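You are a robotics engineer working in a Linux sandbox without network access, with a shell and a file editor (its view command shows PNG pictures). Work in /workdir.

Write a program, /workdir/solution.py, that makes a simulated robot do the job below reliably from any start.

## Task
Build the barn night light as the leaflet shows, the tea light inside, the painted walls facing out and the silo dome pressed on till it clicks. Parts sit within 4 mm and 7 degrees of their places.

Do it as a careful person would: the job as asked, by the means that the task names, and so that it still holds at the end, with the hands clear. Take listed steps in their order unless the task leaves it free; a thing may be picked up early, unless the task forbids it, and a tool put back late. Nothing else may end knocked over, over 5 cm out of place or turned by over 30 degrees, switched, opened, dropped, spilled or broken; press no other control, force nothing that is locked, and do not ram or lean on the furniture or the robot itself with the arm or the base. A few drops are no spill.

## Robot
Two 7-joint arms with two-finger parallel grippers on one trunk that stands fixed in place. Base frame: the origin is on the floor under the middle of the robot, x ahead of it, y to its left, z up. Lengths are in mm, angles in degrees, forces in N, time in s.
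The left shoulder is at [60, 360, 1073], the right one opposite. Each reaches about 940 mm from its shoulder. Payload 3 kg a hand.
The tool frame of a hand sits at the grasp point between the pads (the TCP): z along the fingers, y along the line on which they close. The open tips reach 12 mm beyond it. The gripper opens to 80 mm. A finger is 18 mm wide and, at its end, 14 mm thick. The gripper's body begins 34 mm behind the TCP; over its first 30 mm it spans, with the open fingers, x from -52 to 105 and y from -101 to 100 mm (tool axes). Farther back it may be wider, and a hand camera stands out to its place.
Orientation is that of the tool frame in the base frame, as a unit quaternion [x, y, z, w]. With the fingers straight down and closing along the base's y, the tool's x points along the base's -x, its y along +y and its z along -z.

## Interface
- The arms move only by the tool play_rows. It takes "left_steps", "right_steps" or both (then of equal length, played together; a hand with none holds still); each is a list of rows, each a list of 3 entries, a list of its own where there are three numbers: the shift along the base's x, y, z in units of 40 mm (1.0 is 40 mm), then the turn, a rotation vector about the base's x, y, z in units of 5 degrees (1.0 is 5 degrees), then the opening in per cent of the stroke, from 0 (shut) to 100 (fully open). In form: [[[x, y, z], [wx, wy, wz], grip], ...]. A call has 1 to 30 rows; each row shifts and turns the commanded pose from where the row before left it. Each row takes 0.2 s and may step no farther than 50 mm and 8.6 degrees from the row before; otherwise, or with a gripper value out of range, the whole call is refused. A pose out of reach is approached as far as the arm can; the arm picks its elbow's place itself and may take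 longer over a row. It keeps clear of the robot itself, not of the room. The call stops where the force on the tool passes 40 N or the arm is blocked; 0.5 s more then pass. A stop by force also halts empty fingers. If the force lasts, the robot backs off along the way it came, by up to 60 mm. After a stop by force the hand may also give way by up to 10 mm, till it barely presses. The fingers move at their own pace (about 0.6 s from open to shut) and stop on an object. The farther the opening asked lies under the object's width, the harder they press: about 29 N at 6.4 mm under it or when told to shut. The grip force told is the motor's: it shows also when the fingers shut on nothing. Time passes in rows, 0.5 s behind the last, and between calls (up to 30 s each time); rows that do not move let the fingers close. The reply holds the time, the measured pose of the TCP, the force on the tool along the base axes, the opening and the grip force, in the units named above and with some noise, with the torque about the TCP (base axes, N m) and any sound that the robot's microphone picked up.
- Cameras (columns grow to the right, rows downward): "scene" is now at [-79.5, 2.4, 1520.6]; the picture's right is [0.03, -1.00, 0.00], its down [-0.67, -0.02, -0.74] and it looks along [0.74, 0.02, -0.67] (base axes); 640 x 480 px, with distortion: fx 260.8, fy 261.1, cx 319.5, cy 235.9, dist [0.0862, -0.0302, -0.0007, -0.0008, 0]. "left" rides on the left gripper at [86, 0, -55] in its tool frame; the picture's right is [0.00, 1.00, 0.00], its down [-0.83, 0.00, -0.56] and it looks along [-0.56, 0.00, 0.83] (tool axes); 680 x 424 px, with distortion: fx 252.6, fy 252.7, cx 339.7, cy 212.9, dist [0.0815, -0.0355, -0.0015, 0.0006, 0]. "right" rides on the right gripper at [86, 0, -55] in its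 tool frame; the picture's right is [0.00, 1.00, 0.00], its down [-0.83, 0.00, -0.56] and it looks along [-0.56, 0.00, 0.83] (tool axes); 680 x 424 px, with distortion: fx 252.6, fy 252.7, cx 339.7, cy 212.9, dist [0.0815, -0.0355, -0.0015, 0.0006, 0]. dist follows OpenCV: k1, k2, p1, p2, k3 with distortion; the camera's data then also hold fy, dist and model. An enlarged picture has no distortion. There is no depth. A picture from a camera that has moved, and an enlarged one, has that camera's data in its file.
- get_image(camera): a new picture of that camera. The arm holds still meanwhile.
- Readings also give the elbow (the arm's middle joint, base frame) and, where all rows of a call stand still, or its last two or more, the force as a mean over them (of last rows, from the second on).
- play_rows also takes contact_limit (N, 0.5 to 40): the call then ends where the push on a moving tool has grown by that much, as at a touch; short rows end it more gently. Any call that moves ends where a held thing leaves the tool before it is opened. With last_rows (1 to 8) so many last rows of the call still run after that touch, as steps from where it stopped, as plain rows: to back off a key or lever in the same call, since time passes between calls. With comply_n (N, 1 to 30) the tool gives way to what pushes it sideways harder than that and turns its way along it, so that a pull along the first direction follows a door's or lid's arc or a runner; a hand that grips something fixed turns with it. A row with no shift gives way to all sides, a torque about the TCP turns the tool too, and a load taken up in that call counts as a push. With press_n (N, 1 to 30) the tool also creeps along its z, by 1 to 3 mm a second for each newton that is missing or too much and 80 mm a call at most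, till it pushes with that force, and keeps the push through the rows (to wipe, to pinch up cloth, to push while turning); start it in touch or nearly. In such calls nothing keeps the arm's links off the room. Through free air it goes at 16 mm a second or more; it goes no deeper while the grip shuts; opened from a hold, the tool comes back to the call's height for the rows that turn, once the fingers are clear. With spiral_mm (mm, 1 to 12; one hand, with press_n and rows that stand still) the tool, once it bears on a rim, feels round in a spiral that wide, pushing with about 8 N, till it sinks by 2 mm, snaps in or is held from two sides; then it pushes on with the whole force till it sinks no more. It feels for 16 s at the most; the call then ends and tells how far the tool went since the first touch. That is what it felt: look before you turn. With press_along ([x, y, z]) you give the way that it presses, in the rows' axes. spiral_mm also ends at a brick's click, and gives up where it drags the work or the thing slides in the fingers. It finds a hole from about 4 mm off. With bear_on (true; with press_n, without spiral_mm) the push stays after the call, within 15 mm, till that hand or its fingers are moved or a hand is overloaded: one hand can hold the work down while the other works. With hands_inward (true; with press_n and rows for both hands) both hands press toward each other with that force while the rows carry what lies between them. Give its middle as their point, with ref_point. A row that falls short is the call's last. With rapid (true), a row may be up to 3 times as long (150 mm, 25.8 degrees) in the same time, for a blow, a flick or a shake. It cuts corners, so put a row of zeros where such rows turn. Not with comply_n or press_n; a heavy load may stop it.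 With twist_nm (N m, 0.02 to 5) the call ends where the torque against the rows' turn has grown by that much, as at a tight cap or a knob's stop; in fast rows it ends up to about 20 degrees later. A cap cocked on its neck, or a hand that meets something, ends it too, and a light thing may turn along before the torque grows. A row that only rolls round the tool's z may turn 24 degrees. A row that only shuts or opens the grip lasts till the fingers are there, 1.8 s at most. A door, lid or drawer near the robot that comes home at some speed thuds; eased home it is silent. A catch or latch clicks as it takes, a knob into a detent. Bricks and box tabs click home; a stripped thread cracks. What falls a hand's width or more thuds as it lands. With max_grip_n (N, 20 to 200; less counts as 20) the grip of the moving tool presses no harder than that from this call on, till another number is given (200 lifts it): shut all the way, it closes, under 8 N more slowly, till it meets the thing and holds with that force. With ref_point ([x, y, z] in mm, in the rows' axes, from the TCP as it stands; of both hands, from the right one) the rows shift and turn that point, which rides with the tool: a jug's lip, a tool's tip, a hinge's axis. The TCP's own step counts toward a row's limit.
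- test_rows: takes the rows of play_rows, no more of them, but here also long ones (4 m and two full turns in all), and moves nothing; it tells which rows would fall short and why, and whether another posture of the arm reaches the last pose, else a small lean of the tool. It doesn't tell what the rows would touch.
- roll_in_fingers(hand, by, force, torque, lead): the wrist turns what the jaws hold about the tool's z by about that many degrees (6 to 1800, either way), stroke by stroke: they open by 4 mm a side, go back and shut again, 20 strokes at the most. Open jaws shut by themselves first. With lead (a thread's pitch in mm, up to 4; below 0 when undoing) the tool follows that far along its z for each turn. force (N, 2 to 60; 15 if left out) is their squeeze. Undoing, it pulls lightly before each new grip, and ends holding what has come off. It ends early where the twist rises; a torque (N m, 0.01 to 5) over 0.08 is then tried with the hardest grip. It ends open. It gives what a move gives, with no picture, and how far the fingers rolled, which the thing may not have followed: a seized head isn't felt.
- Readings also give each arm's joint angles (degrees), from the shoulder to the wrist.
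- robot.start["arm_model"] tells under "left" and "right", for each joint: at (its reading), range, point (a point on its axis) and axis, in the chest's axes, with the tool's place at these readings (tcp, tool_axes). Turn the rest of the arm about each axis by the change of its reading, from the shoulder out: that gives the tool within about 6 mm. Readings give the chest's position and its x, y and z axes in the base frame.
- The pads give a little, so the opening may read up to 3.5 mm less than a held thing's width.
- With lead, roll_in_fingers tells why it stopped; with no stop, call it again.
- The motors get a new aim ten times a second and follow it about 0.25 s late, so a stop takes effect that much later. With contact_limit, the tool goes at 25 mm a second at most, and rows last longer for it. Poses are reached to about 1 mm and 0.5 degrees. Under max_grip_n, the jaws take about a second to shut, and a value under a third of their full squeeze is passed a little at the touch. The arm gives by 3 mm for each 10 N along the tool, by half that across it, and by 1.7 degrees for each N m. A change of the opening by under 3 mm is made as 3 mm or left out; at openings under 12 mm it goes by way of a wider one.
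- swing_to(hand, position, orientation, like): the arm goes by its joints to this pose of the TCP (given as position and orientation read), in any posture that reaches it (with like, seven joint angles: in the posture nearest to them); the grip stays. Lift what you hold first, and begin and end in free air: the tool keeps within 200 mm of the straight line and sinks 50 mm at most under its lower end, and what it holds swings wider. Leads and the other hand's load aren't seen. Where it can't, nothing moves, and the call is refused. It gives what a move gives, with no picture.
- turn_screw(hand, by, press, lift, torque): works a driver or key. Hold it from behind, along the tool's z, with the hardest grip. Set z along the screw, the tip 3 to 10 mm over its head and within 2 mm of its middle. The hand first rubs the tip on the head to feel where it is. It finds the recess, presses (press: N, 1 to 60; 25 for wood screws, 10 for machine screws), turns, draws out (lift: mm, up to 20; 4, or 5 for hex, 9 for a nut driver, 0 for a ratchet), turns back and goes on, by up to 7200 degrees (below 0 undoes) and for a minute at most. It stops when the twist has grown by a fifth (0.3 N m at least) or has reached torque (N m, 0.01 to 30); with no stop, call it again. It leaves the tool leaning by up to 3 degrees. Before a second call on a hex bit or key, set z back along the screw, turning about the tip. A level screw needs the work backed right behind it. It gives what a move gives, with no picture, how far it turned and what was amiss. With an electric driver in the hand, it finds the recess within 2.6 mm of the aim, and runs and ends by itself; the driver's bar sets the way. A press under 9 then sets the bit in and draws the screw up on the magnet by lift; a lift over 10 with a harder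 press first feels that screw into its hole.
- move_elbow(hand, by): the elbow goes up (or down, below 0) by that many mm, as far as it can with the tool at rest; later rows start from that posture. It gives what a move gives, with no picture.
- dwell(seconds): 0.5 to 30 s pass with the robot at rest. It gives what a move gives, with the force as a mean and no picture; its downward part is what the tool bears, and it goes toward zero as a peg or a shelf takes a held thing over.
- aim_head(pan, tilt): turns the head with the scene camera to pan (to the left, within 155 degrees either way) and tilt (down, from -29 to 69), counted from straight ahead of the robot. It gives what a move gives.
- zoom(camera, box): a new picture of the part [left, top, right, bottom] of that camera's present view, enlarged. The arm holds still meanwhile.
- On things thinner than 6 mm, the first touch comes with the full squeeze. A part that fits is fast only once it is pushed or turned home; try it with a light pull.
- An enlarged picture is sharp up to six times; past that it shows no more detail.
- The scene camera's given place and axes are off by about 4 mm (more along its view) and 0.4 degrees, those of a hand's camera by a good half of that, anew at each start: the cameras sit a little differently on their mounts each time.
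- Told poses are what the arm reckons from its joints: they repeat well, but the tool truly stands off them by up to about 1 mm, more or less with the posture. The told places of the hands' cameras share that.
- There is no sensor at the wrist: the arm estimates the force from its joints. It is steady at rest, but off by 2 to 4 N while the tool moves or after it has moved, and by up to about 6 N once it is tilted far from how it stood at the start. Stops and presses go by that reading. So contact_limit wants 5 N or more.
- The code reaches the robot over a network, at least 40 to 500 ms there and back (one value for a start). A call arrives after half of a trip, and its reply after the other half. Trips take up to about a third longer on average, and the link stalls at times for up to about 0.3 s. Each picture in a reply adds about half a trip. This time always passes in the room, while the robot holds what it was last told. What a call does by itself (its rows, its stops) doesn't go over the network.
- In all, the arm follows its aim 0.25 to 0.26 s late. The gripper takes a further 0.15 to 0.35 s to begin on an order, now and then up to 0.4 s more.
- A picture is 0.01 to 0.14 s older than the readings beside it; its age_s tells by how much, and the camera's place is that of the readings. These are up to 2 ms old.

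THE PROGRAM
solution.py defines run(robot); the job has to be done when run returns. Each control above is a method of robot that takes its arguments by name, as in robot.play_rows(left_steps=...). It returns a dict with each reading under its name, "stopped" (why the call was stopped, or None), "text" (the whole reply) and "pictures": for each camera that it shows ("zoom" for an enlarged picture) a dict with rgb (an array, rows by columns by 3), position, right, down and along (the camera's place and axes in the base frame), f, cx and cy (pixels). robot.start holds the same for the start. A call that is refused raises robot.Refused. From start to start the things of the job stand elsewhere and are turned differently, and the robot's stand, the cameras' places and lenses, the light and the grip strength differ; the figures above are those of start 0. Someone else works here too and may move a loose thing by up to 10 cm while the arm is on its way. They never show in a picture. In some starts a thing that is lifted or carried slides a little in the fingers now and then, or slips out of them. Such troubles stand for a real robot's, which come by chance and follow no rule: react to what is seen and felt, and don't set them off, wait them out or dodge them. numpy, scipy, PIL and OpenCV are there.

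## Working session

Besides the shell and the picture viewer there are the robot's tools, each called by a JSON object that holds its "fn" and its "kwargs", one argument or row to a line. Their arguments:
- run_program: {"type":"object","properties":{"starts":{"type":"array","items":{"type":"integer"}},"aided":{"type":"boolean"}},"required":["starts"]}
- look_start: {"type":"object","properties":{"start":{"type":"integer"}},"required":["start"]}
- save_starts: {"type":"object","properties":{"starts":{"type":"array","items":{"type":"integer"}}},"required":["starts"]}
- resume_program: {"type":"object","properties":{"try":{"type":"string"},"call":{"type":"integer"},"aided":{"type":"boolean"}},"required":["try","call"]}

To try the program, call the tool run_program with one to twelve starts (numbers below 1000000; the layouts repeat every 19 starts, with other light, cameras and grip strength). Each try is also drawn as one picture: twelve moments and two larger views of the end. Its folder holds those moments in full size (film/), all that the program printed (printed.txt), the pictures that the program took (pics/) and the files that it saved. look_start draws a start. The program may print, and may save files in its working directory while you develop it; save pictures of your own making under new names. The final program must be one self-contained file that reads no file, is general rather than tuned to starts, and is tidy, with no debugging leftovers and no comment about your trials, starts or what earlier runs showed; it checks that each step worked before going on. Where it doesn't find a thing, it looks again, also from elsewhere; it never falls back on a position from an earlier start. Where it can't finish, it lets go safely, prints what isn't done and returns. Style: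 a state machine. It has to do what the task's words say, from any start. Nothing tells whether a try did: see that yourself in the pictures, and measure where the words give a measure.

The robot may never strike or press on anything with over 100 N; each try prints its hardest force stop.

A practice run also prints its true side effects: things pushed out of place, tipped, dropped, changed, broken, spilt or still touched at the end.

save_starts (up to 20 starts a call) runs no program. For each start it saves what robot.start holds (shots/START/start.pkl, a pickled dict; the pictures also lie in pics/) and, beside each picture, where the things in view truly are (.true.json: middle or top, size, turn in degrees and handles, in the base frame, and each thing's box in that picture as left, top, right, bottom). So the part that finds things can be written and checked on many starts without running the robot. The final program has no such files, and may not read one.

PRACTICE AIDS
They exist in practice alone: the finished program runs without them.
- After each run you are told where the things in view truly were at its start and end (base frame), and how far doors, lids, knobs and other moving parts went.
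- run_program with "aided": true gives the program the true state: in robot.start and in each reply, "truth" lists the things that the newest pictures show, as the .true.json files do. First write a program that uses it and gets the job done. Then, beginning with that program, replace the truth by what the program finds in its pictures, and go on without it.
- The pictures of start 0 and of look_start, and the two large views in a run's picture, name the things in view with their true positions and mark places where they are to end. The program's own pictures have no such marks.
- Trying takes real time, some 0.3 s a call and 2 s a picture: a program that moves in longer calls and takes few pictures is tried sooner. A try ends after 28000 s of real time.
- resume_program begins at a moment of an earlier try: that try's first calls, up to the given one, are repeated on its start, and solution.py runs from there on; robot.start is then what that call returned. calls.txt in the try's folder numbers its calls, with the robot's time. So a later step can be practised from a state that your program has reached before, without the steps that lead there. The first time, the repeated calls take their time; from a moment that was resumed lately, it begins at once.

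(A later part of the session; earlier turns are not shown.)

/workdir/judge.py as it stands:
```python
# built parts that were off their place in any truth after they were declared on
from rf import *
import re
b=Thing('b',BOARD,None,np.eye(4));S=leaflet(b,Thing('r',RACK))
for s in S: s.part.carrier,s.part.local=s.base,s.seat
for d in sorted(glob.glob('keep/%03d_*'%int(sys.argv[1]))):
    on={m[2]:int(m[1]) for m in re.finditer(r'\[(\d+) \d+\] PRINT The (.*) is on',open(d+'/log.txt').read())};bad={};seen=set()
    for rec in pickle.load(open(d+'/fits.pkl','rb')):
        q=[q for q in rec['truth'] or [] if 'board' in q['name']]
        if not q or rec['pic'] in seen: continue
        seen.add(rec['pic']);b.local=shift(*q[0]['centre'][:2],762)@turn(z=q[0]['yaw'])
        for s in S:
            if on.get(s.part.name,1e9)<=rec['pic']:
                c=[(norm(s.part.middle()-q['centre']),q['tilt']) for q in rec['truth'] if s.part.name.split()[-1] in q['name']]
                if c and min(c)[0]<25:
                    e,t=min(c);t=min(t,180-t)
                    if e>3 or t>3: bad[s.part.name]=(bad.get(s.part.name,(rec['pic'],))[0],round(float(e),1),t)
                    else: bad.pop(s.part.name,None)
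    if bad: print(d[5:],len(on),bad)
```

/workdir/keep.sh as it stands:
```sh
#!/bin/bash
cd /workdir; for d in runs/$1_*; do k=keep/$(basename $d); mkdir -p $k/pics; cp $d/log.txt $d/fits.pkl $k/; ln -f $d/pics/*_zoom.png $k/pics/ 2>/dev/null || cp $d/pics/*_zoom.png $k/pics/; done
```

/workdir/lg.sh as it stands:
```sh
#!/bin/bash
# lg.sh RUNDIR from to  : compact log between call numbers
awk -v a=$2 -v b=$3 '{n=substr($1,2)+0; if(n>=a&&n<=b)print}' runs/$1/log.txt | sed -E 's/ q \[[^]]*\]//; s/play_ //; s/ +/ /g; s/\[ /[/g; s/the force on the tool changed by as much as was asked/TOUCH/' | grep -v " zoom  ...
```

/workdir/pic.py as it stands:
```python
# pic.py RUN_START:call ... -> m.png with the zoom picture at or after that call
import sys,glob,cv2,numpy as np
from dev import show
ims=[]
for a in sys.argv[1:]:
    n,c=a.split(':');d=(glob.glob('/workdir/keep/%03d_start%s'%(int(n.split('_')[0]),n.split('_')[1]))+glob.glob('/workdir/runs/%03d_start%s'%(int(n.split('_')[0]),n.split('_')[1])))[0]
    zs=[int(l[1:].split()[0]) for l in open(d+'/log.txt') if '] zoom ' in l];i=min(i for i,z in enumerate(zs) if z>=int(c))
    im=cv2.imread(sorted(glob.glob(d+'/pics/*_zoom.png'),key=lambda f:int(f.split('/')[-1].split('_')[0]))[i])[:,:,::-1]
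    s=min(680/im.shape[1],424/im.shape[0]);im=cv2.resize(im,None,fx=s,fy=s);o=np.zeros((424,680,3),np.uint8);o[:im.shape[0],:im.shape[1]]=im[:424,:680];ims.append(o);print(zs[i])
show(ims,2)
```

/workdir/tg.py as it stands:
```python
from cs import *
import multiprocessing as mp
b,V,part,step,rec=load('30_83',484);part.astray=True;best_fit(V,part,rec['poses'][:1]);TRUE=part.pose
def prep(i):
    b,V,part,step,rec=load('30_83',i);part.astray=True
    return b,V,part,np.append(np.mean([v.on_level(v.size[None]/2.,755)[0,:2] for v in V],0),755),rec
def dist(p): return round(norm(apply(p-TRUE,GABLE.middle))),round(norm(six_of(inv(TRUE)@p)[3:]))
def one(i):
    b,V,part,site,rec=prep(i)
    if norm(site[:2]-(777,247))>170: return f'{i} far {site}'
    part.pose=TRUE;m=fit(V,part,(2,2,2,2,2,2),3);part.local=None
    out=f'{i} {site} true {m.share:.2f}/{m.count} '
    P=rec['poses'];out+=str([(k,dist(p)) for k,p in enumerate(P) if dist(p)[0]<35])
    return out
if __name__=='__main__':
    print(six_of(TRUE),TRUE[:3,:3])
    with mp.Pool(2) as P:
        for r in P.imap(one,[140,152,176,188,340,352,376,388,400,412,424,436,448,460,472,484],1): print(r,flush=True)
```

{"fn": "run_program", "kwargs": {
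  "starts": [116,118,122,126,127,128,129,130,131,132],
  "aided": true
}}

```text
start 116: the program ran to its end; ended at 1769 s after 797 calls; force stops 0; side effects: none; picture: runs/034_start116/film.png
truly, at the start (base frame, mm): barn base board middle [764.0, -34.0, 801.0], turned -89.0 degrees; barn gable middle [816.0, 376.0, 802.0], turned -96.0 degrees; barn gable middle [803.0, 248.0, 802.0], turned -96.0 degrees; barn side wall middle [746.0, 382.0, 780.0], turned -96.0 degrees; barn side wall middle [734.0, 255.0, 780.0], turned -96.0 degrees; plywood pine middle [680.0, 425.0, 791.0], turned -96.0 degrees; plywood pine middle [661.0, 226.0, 791.0], turned -96.0 degrees; plywood sunflower middle [673.0, 357.0, 782.0], turned -96.0 degrees; plywood sunflower middle [667.0, 294.0, 782.0], turned -96.0 degrees; picket fence middle [614.0, 413.0, 772.0], turned -96.0 degrees; picket fence middle [598.0, 250.0, 772.0], turned -96.0 degrees; battery tea light middle [607.0, -44.0, 757.0], turned -66.0 degrees; barn roof middle [891.0, -310.0, 777.0], turned -77.0 degrees; cupola middle [632.0, 152.0, 754.0], turned -120.0 degrees; heart finial middle [606.0, 332.0, 768.0], turned -96.0 degrees; silo ring middle [603.0, -171.0, 755.0], turned -66.0 degrees
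truly, at the end (base frame, mm): barn base board middle [644.0, 41.0, 801.0], turned -96.0 degrees; barn gable middle [713.0, 69.0, 806.0], turned 84.0 degrees; barn gable middle [625.0, 78.0, 806.0], turned -96.0 degrees; barn side wall middle [673.0, 117.0, 784.0], turned 174.0 degrees; barn side wall middle [664.0, 29.0, 784.0], turned -6.0 degrees; plywood pine middle [714.0, 162.0, 795.0], turned -96.0 degrees; plywood pine middle [688.0, -98.0, 795.0], turned -96.0 degrees; plywood sunflower middle [644.0, 166.0, 786.0], turned -96.0 degrees; plywood sunflower middle [617.0, -86.0, 786.0], turned 84.0 degrees; picket fence middle [570.0, -28.0, 776.0], turned -96.0 degrees; picket fence middle [589.0, 161.0, 776.0], turned -96.0 degrees; battery tea light middle [670.0, 73.0, 775.0], turned 3.0 degrees; barn roof middle [669.0, 73.0, 848.0], turned -96.0 degrees; cupola middle [669.0, 74.0, 890.0], turned -96.0 degrees; heart finial middle [669.0, 74.0, 914.0], turned -96.0 degrees; silo ring middle [668.0, -40.0, 777.0], turned -24.0 degrees
[311] Trouble: the red ring is not where it was
[326] Trouble: stopped in row 5 (right hand): the held thing left the tool; the commanded pose is now the measured one
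[451] Trouble: stopped in row 6 (left hand): the held thing left the tool; the commanded pose is now the measured one
[520] Trouble: stopped in row 8 (left hand): the held thing left the tool; the commanded pose is now the measured one
[617] Trouble: the fingers met something at the right pine
[640] Trouble: stopped in row 6 (left hand): the held thing left the tool; the commanded pose is now the measured one
[797] All parts are on.

start 118: the program ran to its end; ended at 757 s after 302 calls; force stops 0; side effects: none; picture: runs/034_start118/film.png
truly, at the start (base frame, mm): barn base board middle [823.0, 68.0, 801.0], turned -66.0 degrees; barn gable middle [908.0, 465.0, 802.0], turned -94.0 degrees; barn gable middle [899.0, 337.0, 802.0], turned -94.0 degrees; barn side wall middle [838.0, 469.0, 780.0], turned -94.0 degrees; barn side wall middle [829.0, 341.0, 780.0], turned -94.0 degrees; plywood pine middle [770.0, 510.0, 791.0], turned -94.0 degrees; plywood pine middle [757.0, 310.0, 791.0], turned -94.0 degrees; plywood sunflower middle [766.0, 442.0, 782.0], turned -94.0 degrees; plywood sunflower middle [762.0, 378.0, 782.0], turned -94.0 degrees; picket fence middle [704.0, 496.0, 772.0], turned -94.0 degrees; picket fence middle [694.0, 332.0, 772.0], turned -94.0 degrees; battery tea light middle [585.0, 25.0, 757.0], turned -89.0 degrees; barn roof middle [846.0, -227.0, 777.0], turned -82.0 degrees; cupola middle [610.0, 216.0, 754.0], turned -95.0 degrees; heart finial middle [699.0, 414.0, 768.0], turned -94.0 degrees; silo ring middle [630.0, -194.0, 755.0], turned -80.0 degrees
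truly, at the end (base frame, mm): barn base board middle [677.0, 111.0, 801.0], turned -85.0 degrees; barn gable middle [739.0, 152.0, 806.0], turned 95.0 degrees; barn gable middle [652.0, 144.0, 806.0], turned -85.0 degrees; barn side wall middle [691.0, 192.0, 784.0], turned -175.0 degrees; barn side wall middle [700.0, 104.0, 784.0], turned 5.0 degrees; plywood pine middle [765.0, 533.0, 791.0], turned -96.0 degrees; plywood pine middle [743.0, 336.0, 791.0], turned -96.0 degrees; plywood sunflower middle [758.0, 466.0, 782.0], turned -94.0 degrees; plywood sunflower middle [751.0, 403.0, 782.0], turned -97.0 degrees; picket fence middle [699.0, 523.0, 772.0], turned -96.0 degrees; picket fence middle [680.0, 361.0, 772.0], turned -96.0 degrees; battery tea light middle [697.0, 147.0, 775.0], turned -9.0 degrees; barn roof middle [696.0, 148.0, 848.0], turned -85.0 degrees; cupola middle [684.0, 48.0, 776.0], turned -86.0 degrees; heart finial middle [690.0, 442.0, 768.0], turned -96.0 degrees; silo ring middle [630.0, -194.0, 755.0], turned -80.0 degrees
[238] Trouble: stopped in row 18 (right hand): the held thing left the tool; the commanded pose is now the measured one
[251] Trouble: there is no way to get at the cupola
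[263] Trouble: there is no way to get at the cupola
[275] Trouble: there is no way to get at the cupola
[287] Trouble: there is no way to get at the cupola
[299] Trouble: there is no way to get at the cupola
[302] Not done: cupola, heart, lower white ring, red ring, upper white ring, dome, left sunflower, right sunflower, right pine, left pine, left fence, right fence

start 122: the program ran to its end; ended at 1769 s after 699 calls; force stops 0; side effects: none; picture: runs/034_start122/film.png
truly, at the start (base frame, mm): barn base board middle [775.0, 13.0, 801.0], turned -90.0 degrees; barn gable middle [904.0, 429.0, 802.0], turned -98.0 degrees; barn gable middle [887.0, 302.0, 802.0], turned -98.0 degrees; barn side wall middle [835.0, 438.0, 780.0], turned -98.0 degrees; barn side wall middle [818.0, 311.0, 780.0], turned -98.0 degrees; plywood pine middle [770.0, 483.0, 791.0], turned -98.0 degrees; plywood pine middle [744.0, 285.0, 791.0], turned -98.0 degrees; plywood sunflower middle [761.0, 415.0, 782.0], turned -98.0 degrees; plywood sunflower middle [753.0, 352.0, 782.0], turned -98.0 degrees; picket fence middle [703.0, 473.0, 772.0], turned -98.0 degrees; picket fence middle [682.0, 311.0, 772.0], turned -98.0 degrees; battery tea light middle [597.0, 17.0, 757.0], turned -110.0 degrees; barn roof middle [894.0, -254.0, 777.0], turned -65.0 degrees; cupola middle [641.0, 139.0, 754.0], turned -100.0 degrees; heart finial middle [693.0, 392.0, 768.0], turned -98.0 degrees; silo ring middle [615.0, -130.0, 755.0], turned -79.0 degrees
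truly, at the end (base frame, mm): barn base board middle [684.0, 76.0, 801.0], turned -103.0 degrees; barn gable middle [756.0, 95.0, 806.0], turned 76.0 degrees; barn gable middle [670.0, 115.0, 806.0], turned -103.0 degrees; barn side wall middle [723.0, 148.0, 784.0], turned 167.0 degrees; barn side wall middle [703.0, 62.0, 784.0], turned -13.0 degrees; plywood pine middle [769.0, 188.0, 795.0], turned -103.0 degrees; plywood pine middle [710.0, -67.0, 795.0], turned -104.0 degrees; plywood sunflower middle [701.0, 201.0, 786.0], turned -103.0 degrees; plywood sunflower middle [640.0, -45.0, 786.0], turned 77.0 degrees; picket fence middle [602.0, 18.0, 776.0], turned -103.0 degrees; picket fence middle [646.0, 203.0, 776.0], turned -104.0 degrees; battery tea light middle [713.0, 104.0, 775.0], turned -34.0 degrees; barn roof middle [714.0, 105.0, 848.0], turned -103.0 degrees; cupola middle [713.0, 105.0, 890.0], turned -103.0 degrees; heart finial middle [713.0, 105.0, 914.0], turned -103.0 degrees; silo ring middle [697.0, -7.0, 777.0], turned -61.0 degrees
[115] Trouble: the lower white ring has moved
[348] Trouble: stopped in row 7 (right hand): the held thing left the tool; the commanded pose is now the measured one
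[440] Trouble: stopped in row 7 (right hand): the held thing left the tool; the commanded pose is now the measured one
[536] Trouble: stopped in row 17 (left hand): the held thing left the tool; the commanded pose is now the measured one
[699] All parts are on.

start 126: the program ran to its end; ended at 1222 s after 546 calls; force stops 0; side effects: none; picture: runs/034_start126/film.png
truly, at the start (base frame, mm): barn base board middle [788.0, 106.0, 801.0], turned -79.0 degrees; barn gable middle [884.0, 525.0, 802.0], turned -87.0 degrees; barn gable middle [891.0, 397.0, 802.0], turned -87.0 degrees; barn side wall middle [814.0, 521.0, 780.0], turned -87.0 degrees; barn side wall middle [821.0, 393.0, 780.0], turned -87.0 degrees; plywood pine middle [742.0, 553.0, 791.0], turned -87.0 degrees; plywood pine middle [753.0, 354.0, 791.0], turned -87.0 degrees; plywood sunflower middle [746.0, 485.0, 782.0], turned -87.0 degrees; plywood sunflower middle [749.0, 422.0, 782.0], turned -87.0 degrees; picket fence middle [678.0, 532.0, 772.0], turned -87.0 degrees; picket fence middle [687.0, 368.0, 772.0], turned -87.0 degrees; battery tea light middle [625.0, 65.0, 757.0], turned -119.0 degrees; barn roof middle [886.0, -157.0, 777.0], turned -44.0 degrees; cupola middle [628.0, 138.0, 754.0], turned -85.0 degrees; heart finial middle [682.0, 450.0, 768.0], turned -87.0 degrees; silo ring middle [652.0, -20.0, 755.0], turned -64.0 degrees
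truly, at the end (base frame, mm): barn base board middle [687.0, 129.0, 801.0], turned -91.0 degrees; barn gable middle [754.0, 163.0, 806.0], turned 89.0 degrees; barn gable middle [666.0, 164.0, 806.0], turned -91.0 degrees; barn side wall middle [711.0, 208.0, 784.0], turned 179.0 degrees; barn side wall middle [709.0, 120.0, 784.0], turned -1.0 degrees; plywood pine middle [747.0, 256.0, 795.0], turned -90.0 degrees; plywood pine middle [744.0, -5.0, 795.0], turned -91.0 degrees; plywood sunflower middle [677.0, 254.0, 786.0], turned -90.0 degrees; plywood sunflower middle [672.0, 1.0, 786.0], turned -91.0 degrees; picket fence middle [621.0, 55.0, 776.0], turned -91.0 degrees; picket fence middle [623.0, 245.0, 776.0], turned -91.0 degrees; battery tea light middle [710.0, 163.0, 775.0], turned -135.0 degrees; barn roof middle [710.0, 164.0, 848.0], turned -91.0 degrees; cupola middle [710.0, 163.0, 890.0], turned -91.0 degrees; heart finial middle [710.0, 163.0, 914.0], turned -91.0 degrees; silo ring middle [719.0, 51.0, 777.0], turned -35.0 degrees
[37] Trouble: stopped in row 10 (left hand): the held thing left the tool; the commanded pose is now the measured one
[546] All parts are on.

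start 127: the program ran to its end; ended at 1055 s after 490 calls; force stops 0; side effects: none; picture: runs/034_start127/film.png
truly, at the start (base frame, mm): barn base board middle [766.0, 22.0, 801.0], turned -83.0 degrees; barn gable middle [810.0, 443.0, 802.0], turned -84.0 degrees; barn gable middle [823.0, 316.0, 802.0], turned -84.0 degrees; barn side wall middle [740.0, 436.0, 780.0], turned -84.0 degrees; barn side wall middle [754.0, 309.0, 780.0], turned -84.0 degrees; plywood pine middle [667.0, 464.0, 791.0], turned -84.0 degrees; plywood pine middle [688.0, 265.0, 791.0], turned -84.0 degrees; plywood sunflower middle [674.0, 397.0, 782.0], turned -84.0 degrees; plywood sunflower middle [681.0, 333.0, 782.0], turned -84.0 degrees; picket fence middle [604.0, 440.0, 772.0], turned -84.0 degrees; picket fence middle [621.0, 276.0, 772.0], turned -84.0 degrees; battery tea light middle [616.0, -67.0, 757.0], turned -101.0 degrees; barn roof middle [838.0, -240.0, 777.0], turned -107.0 degrees; cupola middle [589.0, 122.0, 754.0], turned -116.0 degrees; heart finial middle [613.0, 358.0, 768.0], turned -84.0 degrees; silo ring middle [581.0, -178.0, 755.0], turned -64.0 degrees
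truly, at the end (base frame, mm): barn base board middle [656.0, 69.0, 801.0], turned -93.0 degrees; barn gable middle [724.0, 101.0, 806.0], turned 87.0 degrees; barn gable middle [636.0, 105.0, 806.0], turned -93.0 degrees; barn side wall middle [682.0, 147.0, 784.0], turned 177.0 degrees; barn side wall middle [678.0, 59.0, 784.0], turned -3.0 degrees; plywood pine middle [720.0, 194.0, 795.0], turned -93.0 degrees; plywood pine middle [708.0, -68.0, 795.0], turned -93.0 degrees; plywood sunflower middle [650.0, 194.0, 786.0], turned -93.0 degrees; plywood sunflower middle [637.0, -58.0, 786.0], turned -93.0 degrees; picket fence middle [587.0, -3.0, 776.0], turned -93.0 degrees; picket fence middle [596.0, 187.0, 776.0], turned -93.0 degrees; battery tea light middle [680.0, 102.0, 775.0], turned -89.0 degrees; barn roof middle [680.0, 103.0, 848.0], turned -93.0 degrees; cupola middle [680.0, 103.0, 890.0], turned -92.0 degrees; heart finial middle [680.0, 103.0, 914.0], turned -93.0 degrees; silo ring middle [685.0, -10.0, 777.0], turned -64.0 degrees
[490] All parts are on.

start 128: the program ran to its end; ended at 1096 s after 526 calls; force stops 0; side effects: none; picture: runs/034_start128/film.png
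truly, at the start (base frame, mm): barn base board middle [814.0, 88.0, 801.0], turned -78.0 degrees; barn gable middle [883.0, 491.0, 802.0], turned -82.0 degrees; barn gable middle [900.0, 365.0, 802.0], turned -82.0 degrees; barn side wall middle [813.0, 482.0, 780.0], turned -82.0 degrees; barn side wall middle [831.0, 355.0, 780.0], turned -82.0 degrees; plywood pine middle [739.0, 508.0, 791.0], turned -82.0 degrees; plywood pine middle [766.0, 310.0, 791.0], turned -82.0 degrees; plywood sunflower middle [748.0, 441.0, 782.0], turned -82.0 degrees; plywood sunflower middle [757.0, 377.0, 782.0], turned -82.0 degrees; picket fence middle [677.0, 482.0, 772.0], turned -82.0 degrees; picket fence middle [699.0, 319.0, 772.0], turned -82.0 degrees; battery tea light middle [629.0, 28.0, 757.0], turned -72.0 degrees; barn roof middle [882.0, -186.0, 777.0], turned -90.0 degrees; cupola middle [611.0, 105.0, 754.0], turned -90.0 degrees; heart finial middle [688.0, 400.0, 768.0], turned -82.0 degrees; silo ring middle [668.0, -111.0, 755.0], turned -99.0 degrees
truly, at the end (base frame, mm): barn base board middle [681.0, 113.0, 801.0], turned -90.0 degrees; barn gable middle [747.0, 148.0, 806.0], turned 89.0 degrees; barn gable middle [659.0, 148.0, 806.0], turned -91.0 degrees; barn side wall middle [703.0, 192.0, 784.0], turned 179.0 degrees; barn side wall middle [703.0, 104.0, 784.0], turned 0.0 degrees; plywood pine middle [740.0, 241.0, 795.0], turned -90.0 degrees; plywood pine middle [738.0, -21.0, 795.0], turned -91.0 degrees; plywood sunflower middle [670.0, 238.0, 786.0], turned -90.0 degrees; plywood sunflower middle [666.0, -15.0, 786.0], turned -90.0 degrees; picket fence middle [614.0, 38.0, 776.0], turned -91.0 degrees; picket fence middle [616.0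, 229.0, 776.0], turned -90.0 degrees; battery tea light middle [704.0, 148.0, 775.0], turned 4.0 degrees; barn roof middle [703.0, 148.0, 848.0], turned -90.0 degrees; cupola middle [703.0, 148.0, 890.0], turned -90.0 degrees; heart finial middle [703.0, 149.0, 914.0], turned -90.0 degrees; silo ring middle [713.0, 35.0, 777.0], turned -51.0 degrees
[526] All parts are on.

start 129: the program ran to its end; ended at 1113 s after 517 calls; force stops 0; side effects: none; picture: runs/034_start129/film.png
truly, at the start (base frame, mm): barn base board middle [762.0, 25.0, 801.0], turned -83.0 degrees; barn gable middle [960.0, 406.0, 802.0], turned -117.0 degrees; barn gable middle [902.0, 292.0, 802.0], turned -117.0 degrees; barn side wall middle [898.0, 438.0, 780.0], turned -117.0 degrees; barn side wall middle [840.0, 324.0, 780.0], turned -117.0 degrees; plywood pine middle [852.0, 502.0, 791.0], turned -117.0 degrees; plywood pine middle [761.0, 324.0, 791.0], turned -117.0 degrees; plywood sunflower middle [821.0, 441.0, 782.0], turned -117.0 degrees; plywood sunflower middle [792.0, 384.0, 782.0], turned -117.0 degrees; picket fence middle [786.0, 515.0, 772.0], turned -117.0 degrees; picket fence middle [712.0, 369.0, 772.0], turned -117.0 degrees; battery tea light middle [602.0, -57.0, 757.0], turned -79.0 degrees; barn roof middle [941.0, -237.0, 777.0], turned -101.0 degrees; cupola middle [600.0, 147.0, 754.0], turned -86.0 degrees; heart finial middle [749.0, 442.0, 768.0], turned -117.0 degrees; silo ring middle [596.0, -151.0, 755.0], turned -120.0 degrees
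truly, at the end (base frame, mm): barn base board middle [669.0, 84.0, 801.0], turned -95.0 degrees; barn gable middle [738.0, 114.0, 806.0], turned 85.0 degrees; barn gable middle [650.0, 121.0, 806.0], turned -95.0 degrees; barn side wall middle [697.0, 162.0, 784.0], turned 175.0 degrees; barn side wall middle [690.0, 74.0, 784.0], turned -5.0 degrees; plywood pine middle [738.0, 208.0, 795.0], turned -95.0 degrees; plywood pine middle [716.0, -54.0, 795.0], turned -95.0 degrees; plywood sunflower middle [667.0, 210.0, 786.0], turned -95.0 degrees; plywood sunflower middle [645.0, -42.0, 786.0], turned -95.0 degrees; picket fence middle [597.0, 15.0, 776.0], turned -95.0 degrees; picket fence middle [613.0, 205.0, 776.0], turned -94.0 degrees; battery tea light middle [694.0, 117.0, 775.0], turned -69.0 degrees; barn roof middle [694.0, 118.0, 848.0], turned -95.0 degrees; cupola middle [694.0, 117.0, 890.0], turned -95.0 degrees; heart finial middle [695.0, 117.0, 914.0], turned -95.0 degrees; silo ring middle [695.0, 5.0, 777.0], turned -124.0 degrees
[216] Trouble: the cupola has moved
[517] All parts are on.

start 130: the program ran to its end; ended at 1293 s after 589 calls; force stops 0; side effects: none; picture: runs/034_start130/film.png
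truly, at the start (base frame, mm): barn base board middle [823.0, 10.0, 801.0], turned -92.0 degrees; barn gable middle [828.0, 443.0, 802.0], turned -77.0 degrees; barn gable middle [856.0, 318.0, 802.0], turned -77.0 degrees; barn side wall middle [759.0, 428.0, 780.0], turned -77.0 degrees; barn side wall middle [787.0, 303.0, 780.0], turned -77.0 degrees; plywood pine middle [683.0, 447.0, 791.0], turned -77.0 degrees; plywood pine middle [727.0, 252.0, 791.0], turned -77.0 degrees; plywood sunflower middle [698.0, 381.0, 782.0], turned -77.0 degrees; plywood sunflower middle [712.0, 319.0, 782.0], turned -77.0 degrees; picket fence middle [624.0, 416.0, 772.0], turned -77.0 degrees; picket fence middle [659.0, 256.0, 772.0], turned -77.0 degrees; battery tea light middle [674.0, -5.0, 757.0], turned -96.0 degrees; barn roof middle [868.0, -262.0, 777.0], turned -70.0 degrees; cupola middle [609.0, 69.0, 754.0], turned -93.0 degrees; heart finial middle [641.0, 336.0, 768.0], turned -77.0 degrees; silo ring middle [631.0, -78.0, 755.0], turned -69.0 degrees
truly, at the end (base frame, mm): barn base board middle [644.0, 50.0, 801.0], turned -93.0 degrees; barn gable middle [712.0, 81.0, 806.0], turned 87.0 degrees; barn gable middle [624.0, 86.0, 806.0], turned -93.0 degrees; barn side wall middle [671.0, 128.0, 784.0], turned 176.0 degrees; barn side wall middle [666.0, 40.0, 784.0], turned -3.0 degrees; plywood pine middle [709.0, 175.0, 795.0], turned -93.0 degrees; plywood pine middle [695.0, -87.0, 795.0], turned -93.0 degrees; plywood sunflower middle [639.0, 176.0, 786.0], turned -93.0 degrees; plywood sunflower middle [624.0, -77.0, 786.0], turned -93.0 degrees; picket fence middle [574.0, -21.0, 776.0], turned -94.0 degrees; picket fence middle [585.0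, 168.0, 776.0], turned 87.0 degrees; battery tea light middle [669.0, 84.0, 775.0], turned -146.0 degrees; barn roof middle [669.0, 84.0, 848.0], turned -93.0 degrees; cupola middle [669.0, 83.0, 890.0], turned -94.0 degrees; heart finial middle [669.0, 83.0, 914.0], turned -94.0 degrees; silo ring middle [672.0, -30.0, 777.0], turned -41.0 degrees
[503] Trouble: stopped in row 7 (left hand): the held thing left the tool; the commanded pose is now the measured one
[589] All parts are on.

start 131: the program ran to its end; ended at 2055 s after 804 calls; force stops 0; side effects: none; picture: runs/034_start131/film.png
truly, at the start (base frame, mm): barn base board middle [811.0, 93.0, 801.0], turned -98.0 degrees; barn gable middle [822.0, 546.0, 802.0], turned -74.0 degrees; barn gable middle [857.0, 423.0, 802.0], turned -74.0 degrees; barn side wall middle [754.0, 527.0, 780.0], turned -74.0 degrees; barn side wall middle [790.0, 404.0, 780.0], turned -74.0 degrees; plywood pine middle [677.0, 542.0, 791.0], turned -74.0 degrees; plywood pine middle [733.0, 350.0, 791.0], turned -74.0 degrees; plywood sunflower middle [696.0, 477.0, 782.0], turned -74.0 degrees; plywood sunflower middle [714.0, 415.0, 782.0], turned -74.0 degrees; picket fence middle [620.0, 507.0, 772.0], turned -74.0 degrees; picket fence middle [665.0, 349.0, 772.0], turned -74.0 degrees; battery tea light middle [628.0, 50.0, 757.0], turned -64.0 degrees; barn roof middle [914.0, -172.0, 777.0], turned -109.0 degrees; cupola middle [645.0, 114.0, 754.0], turned -75.0 degrees; heart finial middle [643.0, 428.0, 768.0], turned -74.0 degrees; silo ring middle [603.0, -62.0, 755.0], turned -88.0 degrees
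truly, at the end (base frame, mm): barn base board middle [720.0, 118.0, 801.0], turned -106.0 degrees; barn gable middle [793.0, 134.0, 806.0], turned 74.0 degrees; barn gable middle [708.0, 158.0, 806.0], turned -106.0 degrees; barn side wall middle [763.0, 188.0, 784.0], turned 163.0 degrees; barn side wall middle [739.0, 103.0, 784.0], turned -16.0 degrees; plywood pine middle [812.0, 225.0, 795.0], turned 74.0 degrees; plywood pine middle [738.0, -27.0, 795.0], turned -106.0 degrees; plywood sunflower middle [744.0, 242.0, 786.0], turned -106.0 degrees; plywood sunflower middle [671.0, 0.0, 786.0], turned -106.0 degrees; picket fence middle [636.0, 65.0, 776.0], turned -106.0 degrees; picket fence middle [689.0, 247.0, 776.0], turned -106.0 degrees; battery tea light middle [751.0, 145.0, 778.0], turned 11.0 degrees; barn roof middle [751.0, 146.0, 848.0], turned -106.0 degrees; cupola middle [751.0, 146.0, 890.0], turned -107.0 degrees; heart finial middle [751.0, 146.0, 914.0], turned -107.0 degrees; silo ring middle [728.0, 35.0, 777.0], turned -71.0 degrees
[166] Trouble: stopped in row 4 (left hand): the held thing left the tool; the commanded pose is now the measured one
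[189] Trouble: stopped in row 30 (left hand): the held thing left the tool; the commanded pose is now the measured one
[393] Trouble: stopped in row 5 (right hand): the held thing left the tool; the commanded pose is now the measured one
[468] Trouble: stopped in row 4 (right hand): the held thing left the tool; the commanded pose is now the measured one
[663] Trouble: stopped in row 5 (left hand): the held thing left the tool; the commanded pose is now the measured one
[694] Trouble: stopped in row 10 (left hand): the held thing left the tool; the commanded pose is now the measured one
[804] All parts are on.

start 132: the program ran to its end; ended at 1172 s after 544 calls; force stops 0; side effects: none; picture: runs/034_start132/film.png
truly, at the start (base frame, mm): barn base board middle [819.0, 17.0, 801.0], turned -94.0 degrees; barn gable middle [839.0, 437.0, 802.0], turned -90.0 degrees; barn gable middle [838.0, 309.0, 802.0], turned -90.0 degrees; barn side wall middle [769.0, 437.0, 780.0], turned -90.0 degrees; barn side wall middle [768.0, 309.0, 780.0], turned -90.0 degrees; plywood pine middle [699.0, 473.0, 791.0], turned -90.0 degrees; plywood pine middle [698.0, 273.0, 791.0], turned -90.0 degrees; plywood sunflower middle [698.0, 405.0, 782.0], turned -90.0 degrees; plywood sunflower middle [698.0, 341.0, 782.0], turned -90.0 degrees; picket fence middle [634.0, 456.0, 772.0], turned -90.0 degrees; picket fence middle [633.0, 292.0, 772.0], turned -90.0 degrees; battery tea light middle [620.0, 32.0, 757.0], turned -99.0 degrees; barn roof middle [862.0, -254.0, 777.0], turned -82.0 degrees; cupola middle [671.0, 117.0, 754.0], turned -114.0 degrees; heart finial middle [633.0, 374.0, 768.0], turned -90.0 degrees; silo ring middle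 [635.0, -194.0, 755.0], turned -88.0 degrees
truly, at the end (base frame, mm): barn base board middle [665.0, 87.0, 801.0], turned -90.0 degrees; barn gable middle [730.0, 122.0, 806.0], turned 90.0 degrees; barn gable middle [642.0, 122.0, 806.0], turned -90.0 degrees; barn side wall middle [686.0, 166.0, 784.0], turned 180.0 degrees; barn side wall middle [687.0, 78.0, 784.0], turned 0.0 degrees; plywood pine middle [722.0, 216.0, 795.0], turned -90.0 degrees; plywood pine middle [723.0, -47.0, 795.0], turned -90.0 degrees; plywood sunflower middle [652.0, 212.0, 786.0], turned -90.0 degrees; plywood sunflower middle [651.0, -41.0, 786.0], turned -90.0 degrees; picket fence middle [599.0, 12.0, 776.0], turned -90.0 degrees; picket fence middle [598.0, 202.0, 776.0], turned -90.0 degrees; battery tea light middle [687.0, 122.0, 775.0], turned 35.0 degrees; barn roof middle [687.0, 122.0, 848.0], turned -90.0 degrees; cupola middle [687.0, 123.0, 890.0], turned -90.0 degrees; heart finial middle [687.0, 123.0, 914.0], turned -90.0 degrees; silo ring middle [697.0, 9.0, 777.0], turned -57.0 degrees
[221] Trouble: stopped in row 4 (right hand): the held thing left the tool; the commanded pose is now the measured one
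[544] All parts are on.
```

```bash
cd /workdir && export OMP_NUM_THREADS=1 && ./keep.sh 034 >/dev/null 2>&1; python judge.py 034; ./lg.sh 034_start118 228 263 220 | grep -v 'fit#' | head -50; ./lg.sh 034_start131 160 260 200 | grep  '==\|SLIP\|best\|PRINT\|route' | head -60
```

```text
034_start131 18 {'tea light': (212, 2.9, 7)}
[228 519] r 17 [210.3 134.4 -190.4] -> [640.7, -385.5, 859.1] F [1.9, -2.5, -0.4] o 45.8 g 0.0 
[229 521] r 5 [-0.2 0. -34.5] -> [640.1, -385.3, 825.1] F [0.6, 0.2, -0.3] o 45.8 g 0.0 
[231 523] r 6 [0. 0.9 -35.8] -> [640.1, -384.8, 789.3] F [2.1, 0.0, -1.7] o 45.8 g 0.1 
[233 526] r 9 [0. 0. -20.3] 9.0 -> [640.3, -384.0, 769.2] F [2.1, 0.4, -1.8] o 45.8 g 0.1 
[234 528] r 4 [0. -0.2 -4.1] 9.0 -> [639.9, -384.5, 764.4] F [1.6, 0.5, -2.0] o 45.8 g 0.0 
[235 529] r 2 [0 0 0] -> [640.0, -384.6, 764.5] F [1.6, 0.4, -2.0] o 34.0 g 26.0 
[236 531] r 6 [0. 0. 13.8] -> [639.9, -384.8, 778.9] F [1.6, 0.6, -4.7] o 34.0 g 26.0 
[236 531] == carry cupola
[237 534] r 8 [-0.1 -0.2 159.3] -> [639.7, -384.8, 938.5] F [2.1, -0.6, -1.6] o 34.0 g 25.9 
[238 538] odd thud
[238 538] r 20 [55.8 531. 3.7] -> [690.3, 92.5, 941.5] F [-0.1, -0.2, -0.8] o 0.0 g 20.5 heard: thud | stopped in row 18 (right hand): the held thing left the tool; the commanded pose is now the measured one
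[238 538] SLIP cupola tool-frame [95.4 8.72 130.35] at [684.0, 48.0, 776.0] tilt 0 yaw -86.0
[238 538] PRINT Trouble: stopped in row 18 (right hand): the held thing left the tool; the commanded pose is now the measured one
[238 538] == recover cupola
[239 540] r 2 [0 0 0] -> [690.3, 92.6, 941.4] F [0.4, -0.8, -1.5] o 44.1 g 0.1 
[240 542] r 8 [0.2 0.1 59.9] -> [690.1, 92.2, 1001.6] F [0.3, -0.9, -2.5] o 44.1 g 0.1 
[240 542] == survey cupola
[241 548] r 24 [-260.4 -612.5 48.6] -> [429.8, -520.5, 1050.0] F [1.6, 1.0, 0.6] o 44.1 g 0.1 
[242 549] swing r 0 -> [429.9, -520.1, 1049.9] F [0.4, 0.5, 0.0] o 44.1 g 0.0 
[243 550] aim_h r 0 -> [429.9, -520.2, 1050.0] F [0.3, 0.3, 0.0] o 44.1 g 0.0 
[244 550] == seek cupola
[245 555] l 20 [225. -467.6 -60.1] -> [655.0, 52.3, 989.9] F [2.3, -0.5, -0.6] o 80.0 g 0.1 
[247 560] l 19 [8.3 88.6 0. ] -> [663.5, 141.0, 989.9] F [-1.2, -1.3, 0.3] o 80.0 g 0.1 
[249 562] move_ l 0 -> [663.6, 141.1, 990.2] F [-0.4, -0.4, -0.2] o 80.0 g 0.1 left hand out of reach, approached as far as the arm can: row 1
[250 566] l 15 [68.5 -12.6 0. ] -> [731.5, 128.2, 990.1] F [-1.0, -0.8, -0.5] o 80.0 g 0.1 
[251 566] best#188 cupola True 0.91/432 @ [683.49 49.84 776.69] tilt 0 true-err [-0.51 1.84 0.69] 0.3 tilt 0 off 
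[251 566] cpu 11.5
[251 566] == choose cupola
[251 566] cpu 5.0
[251 566] == make_room cupola
[251 566] == set_free cupola
[251 566] PRINT Trouble: there is no way to get at the cupola
[251 566] == recover cupola
[251 566] == survey cupola
[252 584] move_ l 0 -> [731.8, 128.9, 990.2] F [-0.2, 0.8, -0.2] o 80.0 g 0.2 left hand out of reach, approached as far as the arm can: row 1
[253 589] l 24 [-301.8 391.5 59.9] -> [430.0, 519.9, 1049.9] F [0.6, 1.4, 0.5] o 80.0 g 0.0 
[254 590] swing l 0 -> [429.9, 519.7, 1049.9] F [-2.6, 0.0, -0.3] o 80.0 g 0.0 
[255 592] aim_h r 0 -> [429.8, -519.9, 1050.0] F [2.8, 0.2, -1.1] o 44.1 g 0.1 
[256 592] == seek cupola
[257 597] l 21 [218.3 -511.4 -60. ] -> [647.5, 8.4, 989.2] F [-0.3, 0.9, 1.1] o 80.0 g 0.1 
[259 599] move_ l 0 -> [647.9, 8.6, 990.3] F [0.4, -0.5, -0.7] o 80.0 g 0.1 left hand out of reach, approached as far as the arm can: row 1
[260 604] l 19 [8.6 88.5 0.1] -> [657.0, 96.7, 990.0] F [-1.3, -1.3, -1.4] o 80.0 g 0.1 
[262 608] l 15 [68.5 -12.5 0. ] -> [726.1, 85.0, 989.9] F [-0.9, -0.3, 0.9] o 80.0 g 0.1 
[263 608] best#204 cupola True 0.89/406 @ [683.47 49.77 776.64] tilt 1 true-err [-0.53 1.77 0.64] 0.7 tilt 0 off 
[263 608] cpu 10.1
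[263 608] == choose cupola
[263 608] cpu 5.0
[263 608] == make_room cupola
[263 608] == set_free cupola
[263 608] PRINT Trouble: there is no way to get at the cupola
[165 358] == carry back gable
[166 360] SLIP back gable tool-frame [1.49 0.01 66.2 ] at [817.0, 565.0, 802.0] tilt 0 yaw -77.0
[166 360] PRINT Trouble: stopped in row 4 (left hand): the held thing left the tool; the commanded pose is now the measured one
[166 360] == recover back gable
[168 364] == survey back gable
[172 371] == seek back gable
[178 385] best#155 back gable True 0.94/1635 @ [817.11 565.25 803.81] tilt 0 true-err [0.11 0.25 1.81] 0.0 tilt 0 off 
[178 385] == choose back gable
[178 385] == pick back gable
[187 435] == carry back gable
[189 444] SLIP back gable tool-frame [10.01 -37.85 150.01] at [758.0, 173.0, 793.0] tilt 58 yaw 93.0
[189 444] PRINT Trouble: stopped in row 30 (left hand): the held thing left the tool; the commanded pose is now the measured one
[189 444] == recover back gable
[191 448] == survey back gable
[195 455] == seek back gable
[201 470] best#176 back gable True 0.86/2227 @ [771.69 170.46 787.99] tilt 66 true-err [0.69 0.46 1.99] 0.0 tilt 67 off 
[201 470] == choose back gable
[201 470] == make_room back gable
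[201 470] == set_free back gable
[201 470] == slide back gable
[207 516] == survey back gable
[212 525] == seek back gable
[218 540] best#196 back gable True 0.87/2265 @ [798.8 204.77 767.38] tilt 90 true-err [-0.2 0.77 1.38] 0.1 tilt 90 off 
[218 540] == choose back gable
[218 540] == make_room back gable
[218 540] == set_free back gable
[218 540] == slide back gable
[224 587] == survey back gable
[229 596] == seek back gable
[235 610] best#216 back gable True 0.88/2253 @ [815.24 233.78 767.2 ] tilt 90 true-err [0.24 -0.22 1.2 ] -0.0 tilt 90 off 
[235 610] == choose back gable
[235 610] == make_room back gable
[235 610] == set_free back gable
[235 610] == slide back gable
[241 658] == survey back gable
[246 666] == seek back gable
[252 681] best#236 back gable True 0.89/2219 @ [789.62 244.16 767.49] tilt 90 true-err [0.62 0.16 1.49] -0.3 tilt 90 off 
[252 681] == choose back gable
[252 681] == pick back gable
[252 681] route l w60 @[0 -8 -11] z[0. 1. -0.] c5.9 > r w8 @[0 0 80] z[0.9 0. -0.5] c1.7
```

```bash
cd /workdir && python pic.py 34_118:243 34_118:247 34_118:250 34_131:195 34_131:199 34_131:203
```

```text
244
248
251
195
199
212
```

View /workdir/m.png

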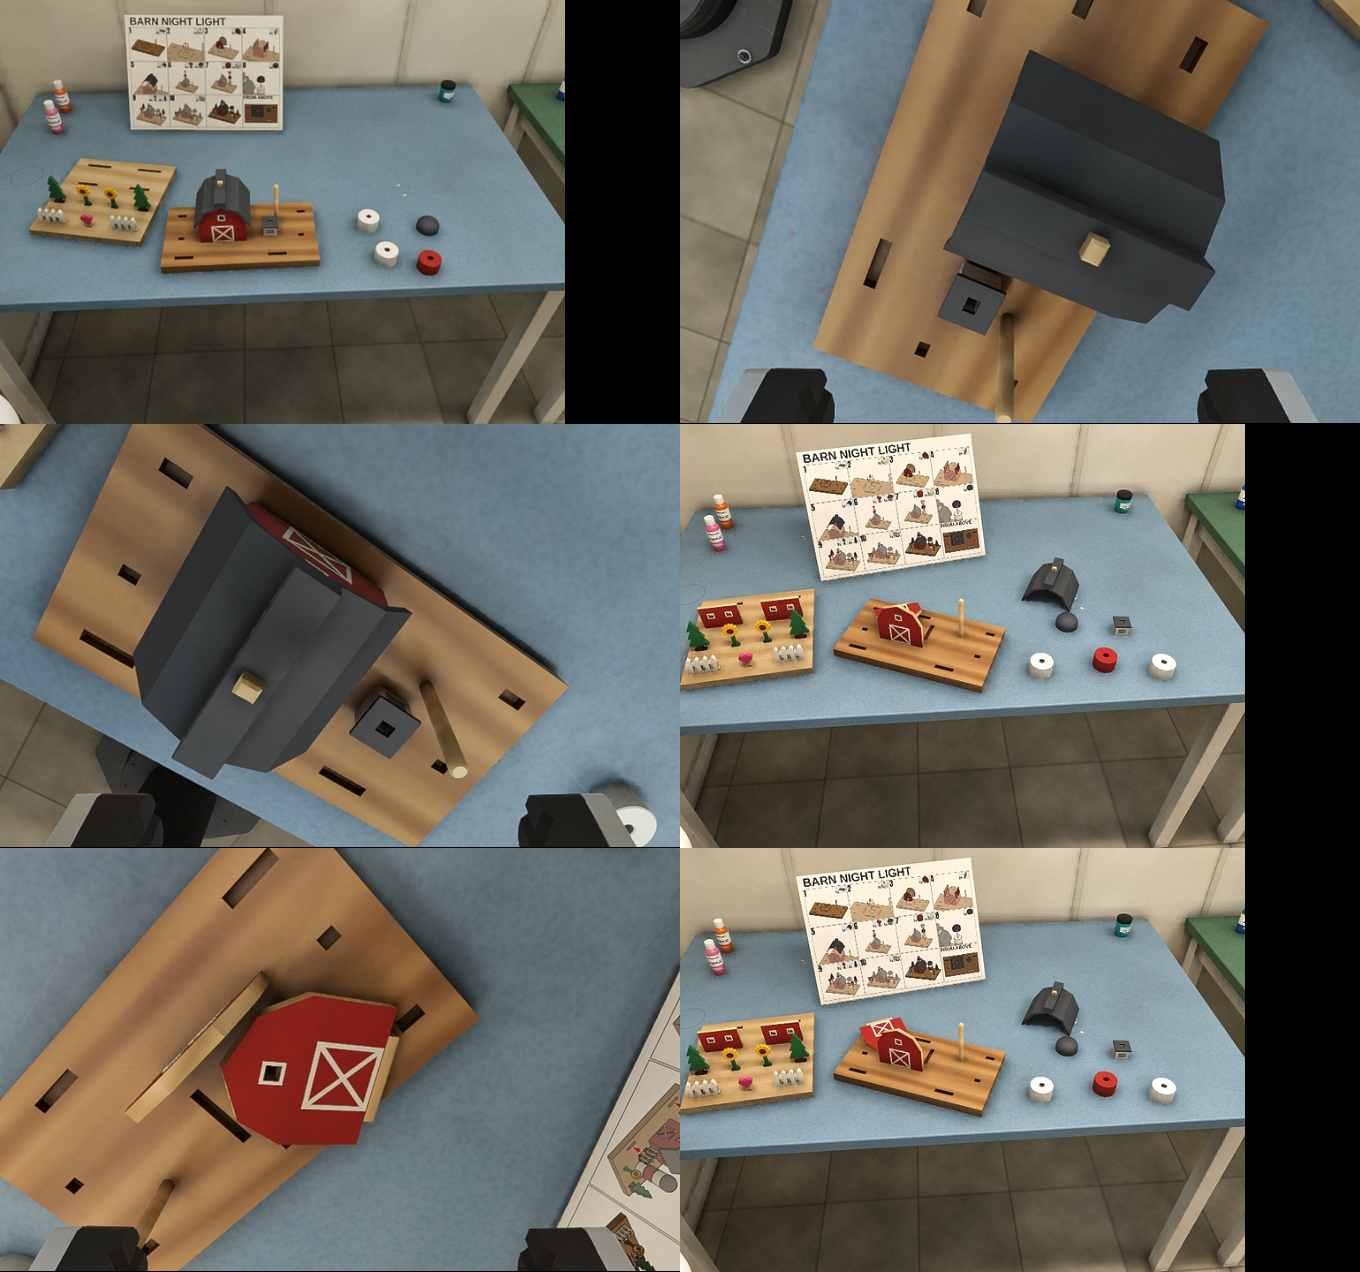

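```bash
cd /workdir && ls *.py | tr '\n' ' '; echo; cat tg3.py; echo ------; cat rf.py; echo -----; cat inject.py
```

```text
ba.py chk.py cs.py dd.py dev.py devwrap.py dist.py drops.py ed.py ends.py ev.py ev2.py exlib.py exp.py fake.py final.py hard.py hx.py inj.py inject.py inject_old.py judge.py lay.py lu.py mklay.py mont.py nat.py offs.py op.py pic.py rf.py rm.py solution.py solution_v6_final.py t1.py t10.py t11.py t12.py t13.py t14.py t15.py t16.py t17.py t2.py t20.py t21.py t22.py t23.py t3.py t4.py t5.py t6.py t7.py t8.py t9.py tf.py tg.py tg2.py tg3.py th.py tl.py tp.py tq.py tr.py tr2.py tu.py tv.py vt.py why.py 
from tg import *
def two(a):
    n,i=a;b,V,part,step,rec=load(n,i);it=iter(V*9);part.last_pose=rec['poses'][0];t0=time.time()
    b.rest=b.travel=lambda *a,**k:None;b.look=lambda *a:next(it)
    site=np.mean([v.on_level(v.size[None]/2.,755)[0,:2] for v in V],0)
    if not b.locate(part,site): return f'{a} not found {time.time()-t0:.0f}s'
    return f'{a} {part.middle()} {dist(part.pose)} {time.time()-t0:.0f}s'
if __name__=='__main__':
    with mp.Pool(2) as P:
        for r in P.imap(two,[('30_83',i) for i in (140,152,188,388,448,472,164,236,272)]+[('29_75',210)],1): print(r,flush=True)
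------
# replay fits of a run:  python rf.py RUN fitno [fitno...]
import sys,pickle,glob,json
from dev import show
exec(compile(open('/workdir/final.py').read(),'final.py','exec'))
np.set_printoptions(suppress=True,precision=2,linewidth=200)
def rundir(n):
    n=str(n)
    return sorted(glob.glob('/workdir/keep/%03d_*'%int(n) if n.isdigit() else '/workdir/keep/%03d_start%s'%(int(n.split('_')[0]),n.split('_')[1])))[0]
def fits(n): return pickle.load(open(rundir(n)+'/fits.pkl','rb'))
def scene(n,rec):
    board,rack=Thing('board',BOARD),Thing('rack',RACK)
    things=[board,rack]+[s.part for s in leaflet(board,rack)]+make_hand(DOWN,0)+make_hand(DOWN,0)
    for t,(c,l) in zip(things,rec['state']): t.carrier=None if c is None else things[c];t.local=l
    zs=[int(l[1:].split()[0]) for l in open(rundir(n)+'/log.txt') if '] zoom ' in l]
    rgb=cv2.imread(sorted(glob.glob(rundir(n)+'/pics/*_zoom.png'),key=lambda f:int(f.split('/')[-1].split('_')[0]))[zs.index(rec['pic'])])[:,:,::-1]
    v=View(dict(rgb=rgb,f=rec['f'],cx=rec['c'][0],cy=rec['c'][1]),rec['camera'],things,740.,rec['colour'])
    return v,things[rec['thing']]
def draw(v,things,s=2,crop=None,faint=False):
    im=cv2.resize(v.rgb.astype(np.uint8),None,fx=s,fy=s,interpolation=cv2.INTER_CUBIC)
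    P,n,st=v.edges(things,faint)
    if len(P):
        o=v.offsets(P,n,st,1.0);px=v.project(P);tol=np.maximum(.5*v.focal/norm(P-v.eye),.9)
        for q,d,t in zip(px,o,tol):
            cv2.circle(im,tuple(np.round(((q+.5)*s-.5)*16).astype(int)),18,(0,255,0) if abs(d)<t else (255,255,0) if np.isfinite(d) else (255,0,255),-1,cv2.LINE_AA,4)
        if crop:
            a=np.maximum((px.min(0)-crop)*s,0).astype(int);b=((px.max(0)+crop)*s).astype(int);im=im[a[1]:b[1],a[0]:b[0]]
    return im
def refit(n,k,F=None):
    rec=(F or fits(n))[k];v,t=scene(n,rec);b=t.pose;fr=b if rec['about'] is None else rec['about']
    m=fit([v],t,rec['spread'],rec['reach'],rec['about'])
    print(k,t.name,'%.2f/%d'%(m.share,m.count),six_of(inv(fr)@t.pose@inv(b)@fr))
    return v,t
def fitsize(im,w=680,h=424):
    s=min(w/im.shape[1],h/im.shape[0]);im=cv2.resize(im,None,fx=s,fy=s,interpolation=cv2.INTER_AREA);o=np.zeros((h,w,3),np.uint8);o[:im.shape[0],:im.shape[1]]=im[:h,:w];return o
if __name__=='__main__':
    ims=[];crop=None if 'full' in sys.argv else 40
    for k in sys.argv[2:]:
        if k.lstrip('-').isdigit():
            v,t=refit(sys.argv[1],int(k));ims.append(fitsize(draw(v,[x for x in v.things if x.known and x.rides_on(t)],2,crop)))
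    show(ims,2)
-----


def run(robot, SHARE=0.5, ONLY=None):
    t0 = _time.time()
    rng = np.random.RandomState(int(abs(robot.start['left_position'][0]) * 100 + abs(robot.start['right_position'][1]) * 10) + SEED)
    job = _S['job'] = Job(_Rec(robot)); b = job.bench
    doomed = {s.part.name for s in b.steps if rng.rand() < SHARES.get(s.part.name.split()[-1], SHARE)}
    take0, play0, due = Job.take_up, job.robot.play_rows, []
    def take_up(self, part):
        take0(self, part); due.clear()
        if part.name in doomed and self.step is self.todo[0]:
            doomed.discard(part.name); due[:] = _S['t'] + rng.choice([3, 3, 3.5, 4, 4, 4, 4.5, 5, 5, 6, 6, 7, 7, 8, 8, 9, 10]) + rng.rand() - 1, self.arm, self.plan.grasp.width, part
    def play_rows(**k):
        if not due or due[1].side + '_steps' not in k or len(k) > 1: return play0(**k)
        when, arm, w, part = due; key = arm.side + '_steps'; rows = k[key]; n = max(int((when - _S['t']) / 0.2), 0)
        if n >= len(rows): return play0(**k)
        due.clear(); j = np.r_[rng.randn(2) * 0.03, 0]
        rows = rows[max(n - 26, 0):n] + [[(np.add(r[0], j)).tolist(), r[1], (w + 3) / .8] for r in (rows[n:] + [[[0] * 3, [0] * 3, 0]] * 4)[:4]]
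        arm.read(play0(**{key: rows})); arm.aim = arm.pose; arm.set_grip(0)
        raise Trouble('INJECT ' + part.name)
    Job.take_up = take_up; job.robot.play_rows = play_rows
    choose0, slid = Job.choose, set()
    def choose(self):
        part = self.todo[0].part if self.todo else None
        if FORCE_SLIDE and part and part.astray and part.name not in slid and len(slid) < FORCE_SLIDE and abs(part.pose[2, 1]) > 0.75:
            self.step, self.touched = self.todo[0], None; self.plan, self.way = b.slide_for(part)
            if self.plan: slid.add(part.name); return self.slide
        return choose0(self)
    Job.choose = choose
    gone = set(); missing0 = b.missing
    b.missing = lambda: [t for t in missing0() if t.name not in gone]
    try:
        while True:
            job.run()
            if not job.todo: break
            name = job.todo[0].part.name; _bi.print('FAILED', name); gone.add(name)
            if job.todo[0].part.astray: job.todo[0].part.lose()
            names = [s.part.name for s in b.steps]; i = names.index(name)
            if i == 1 or len(gone) > 4: break
            out = {name} | set(names[max(i, 5):8] if i in (2, 5, 6) else names[i:12] if 8 <= i < 12 else [])
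            job.todo = [s for s in job.todo if s.part.name not in out]; job.troubles = job.detours = 0
            if not job.todo: break
    except Exception: _log(_tb.format_exc()); _bi.print(_tb.format_exc()[-900:])
    _pk.dump(_FITS, open('fits.pkl', 'wb')); _log('real', _time.time() - t0, 'cpu', _time.process_time())
SEED = 2; FORCE_SLIDE = 2; SHARES = dict(light=.3, gable=.45, wall=.5, roof=.4, ring=.25, dome=.3)
```

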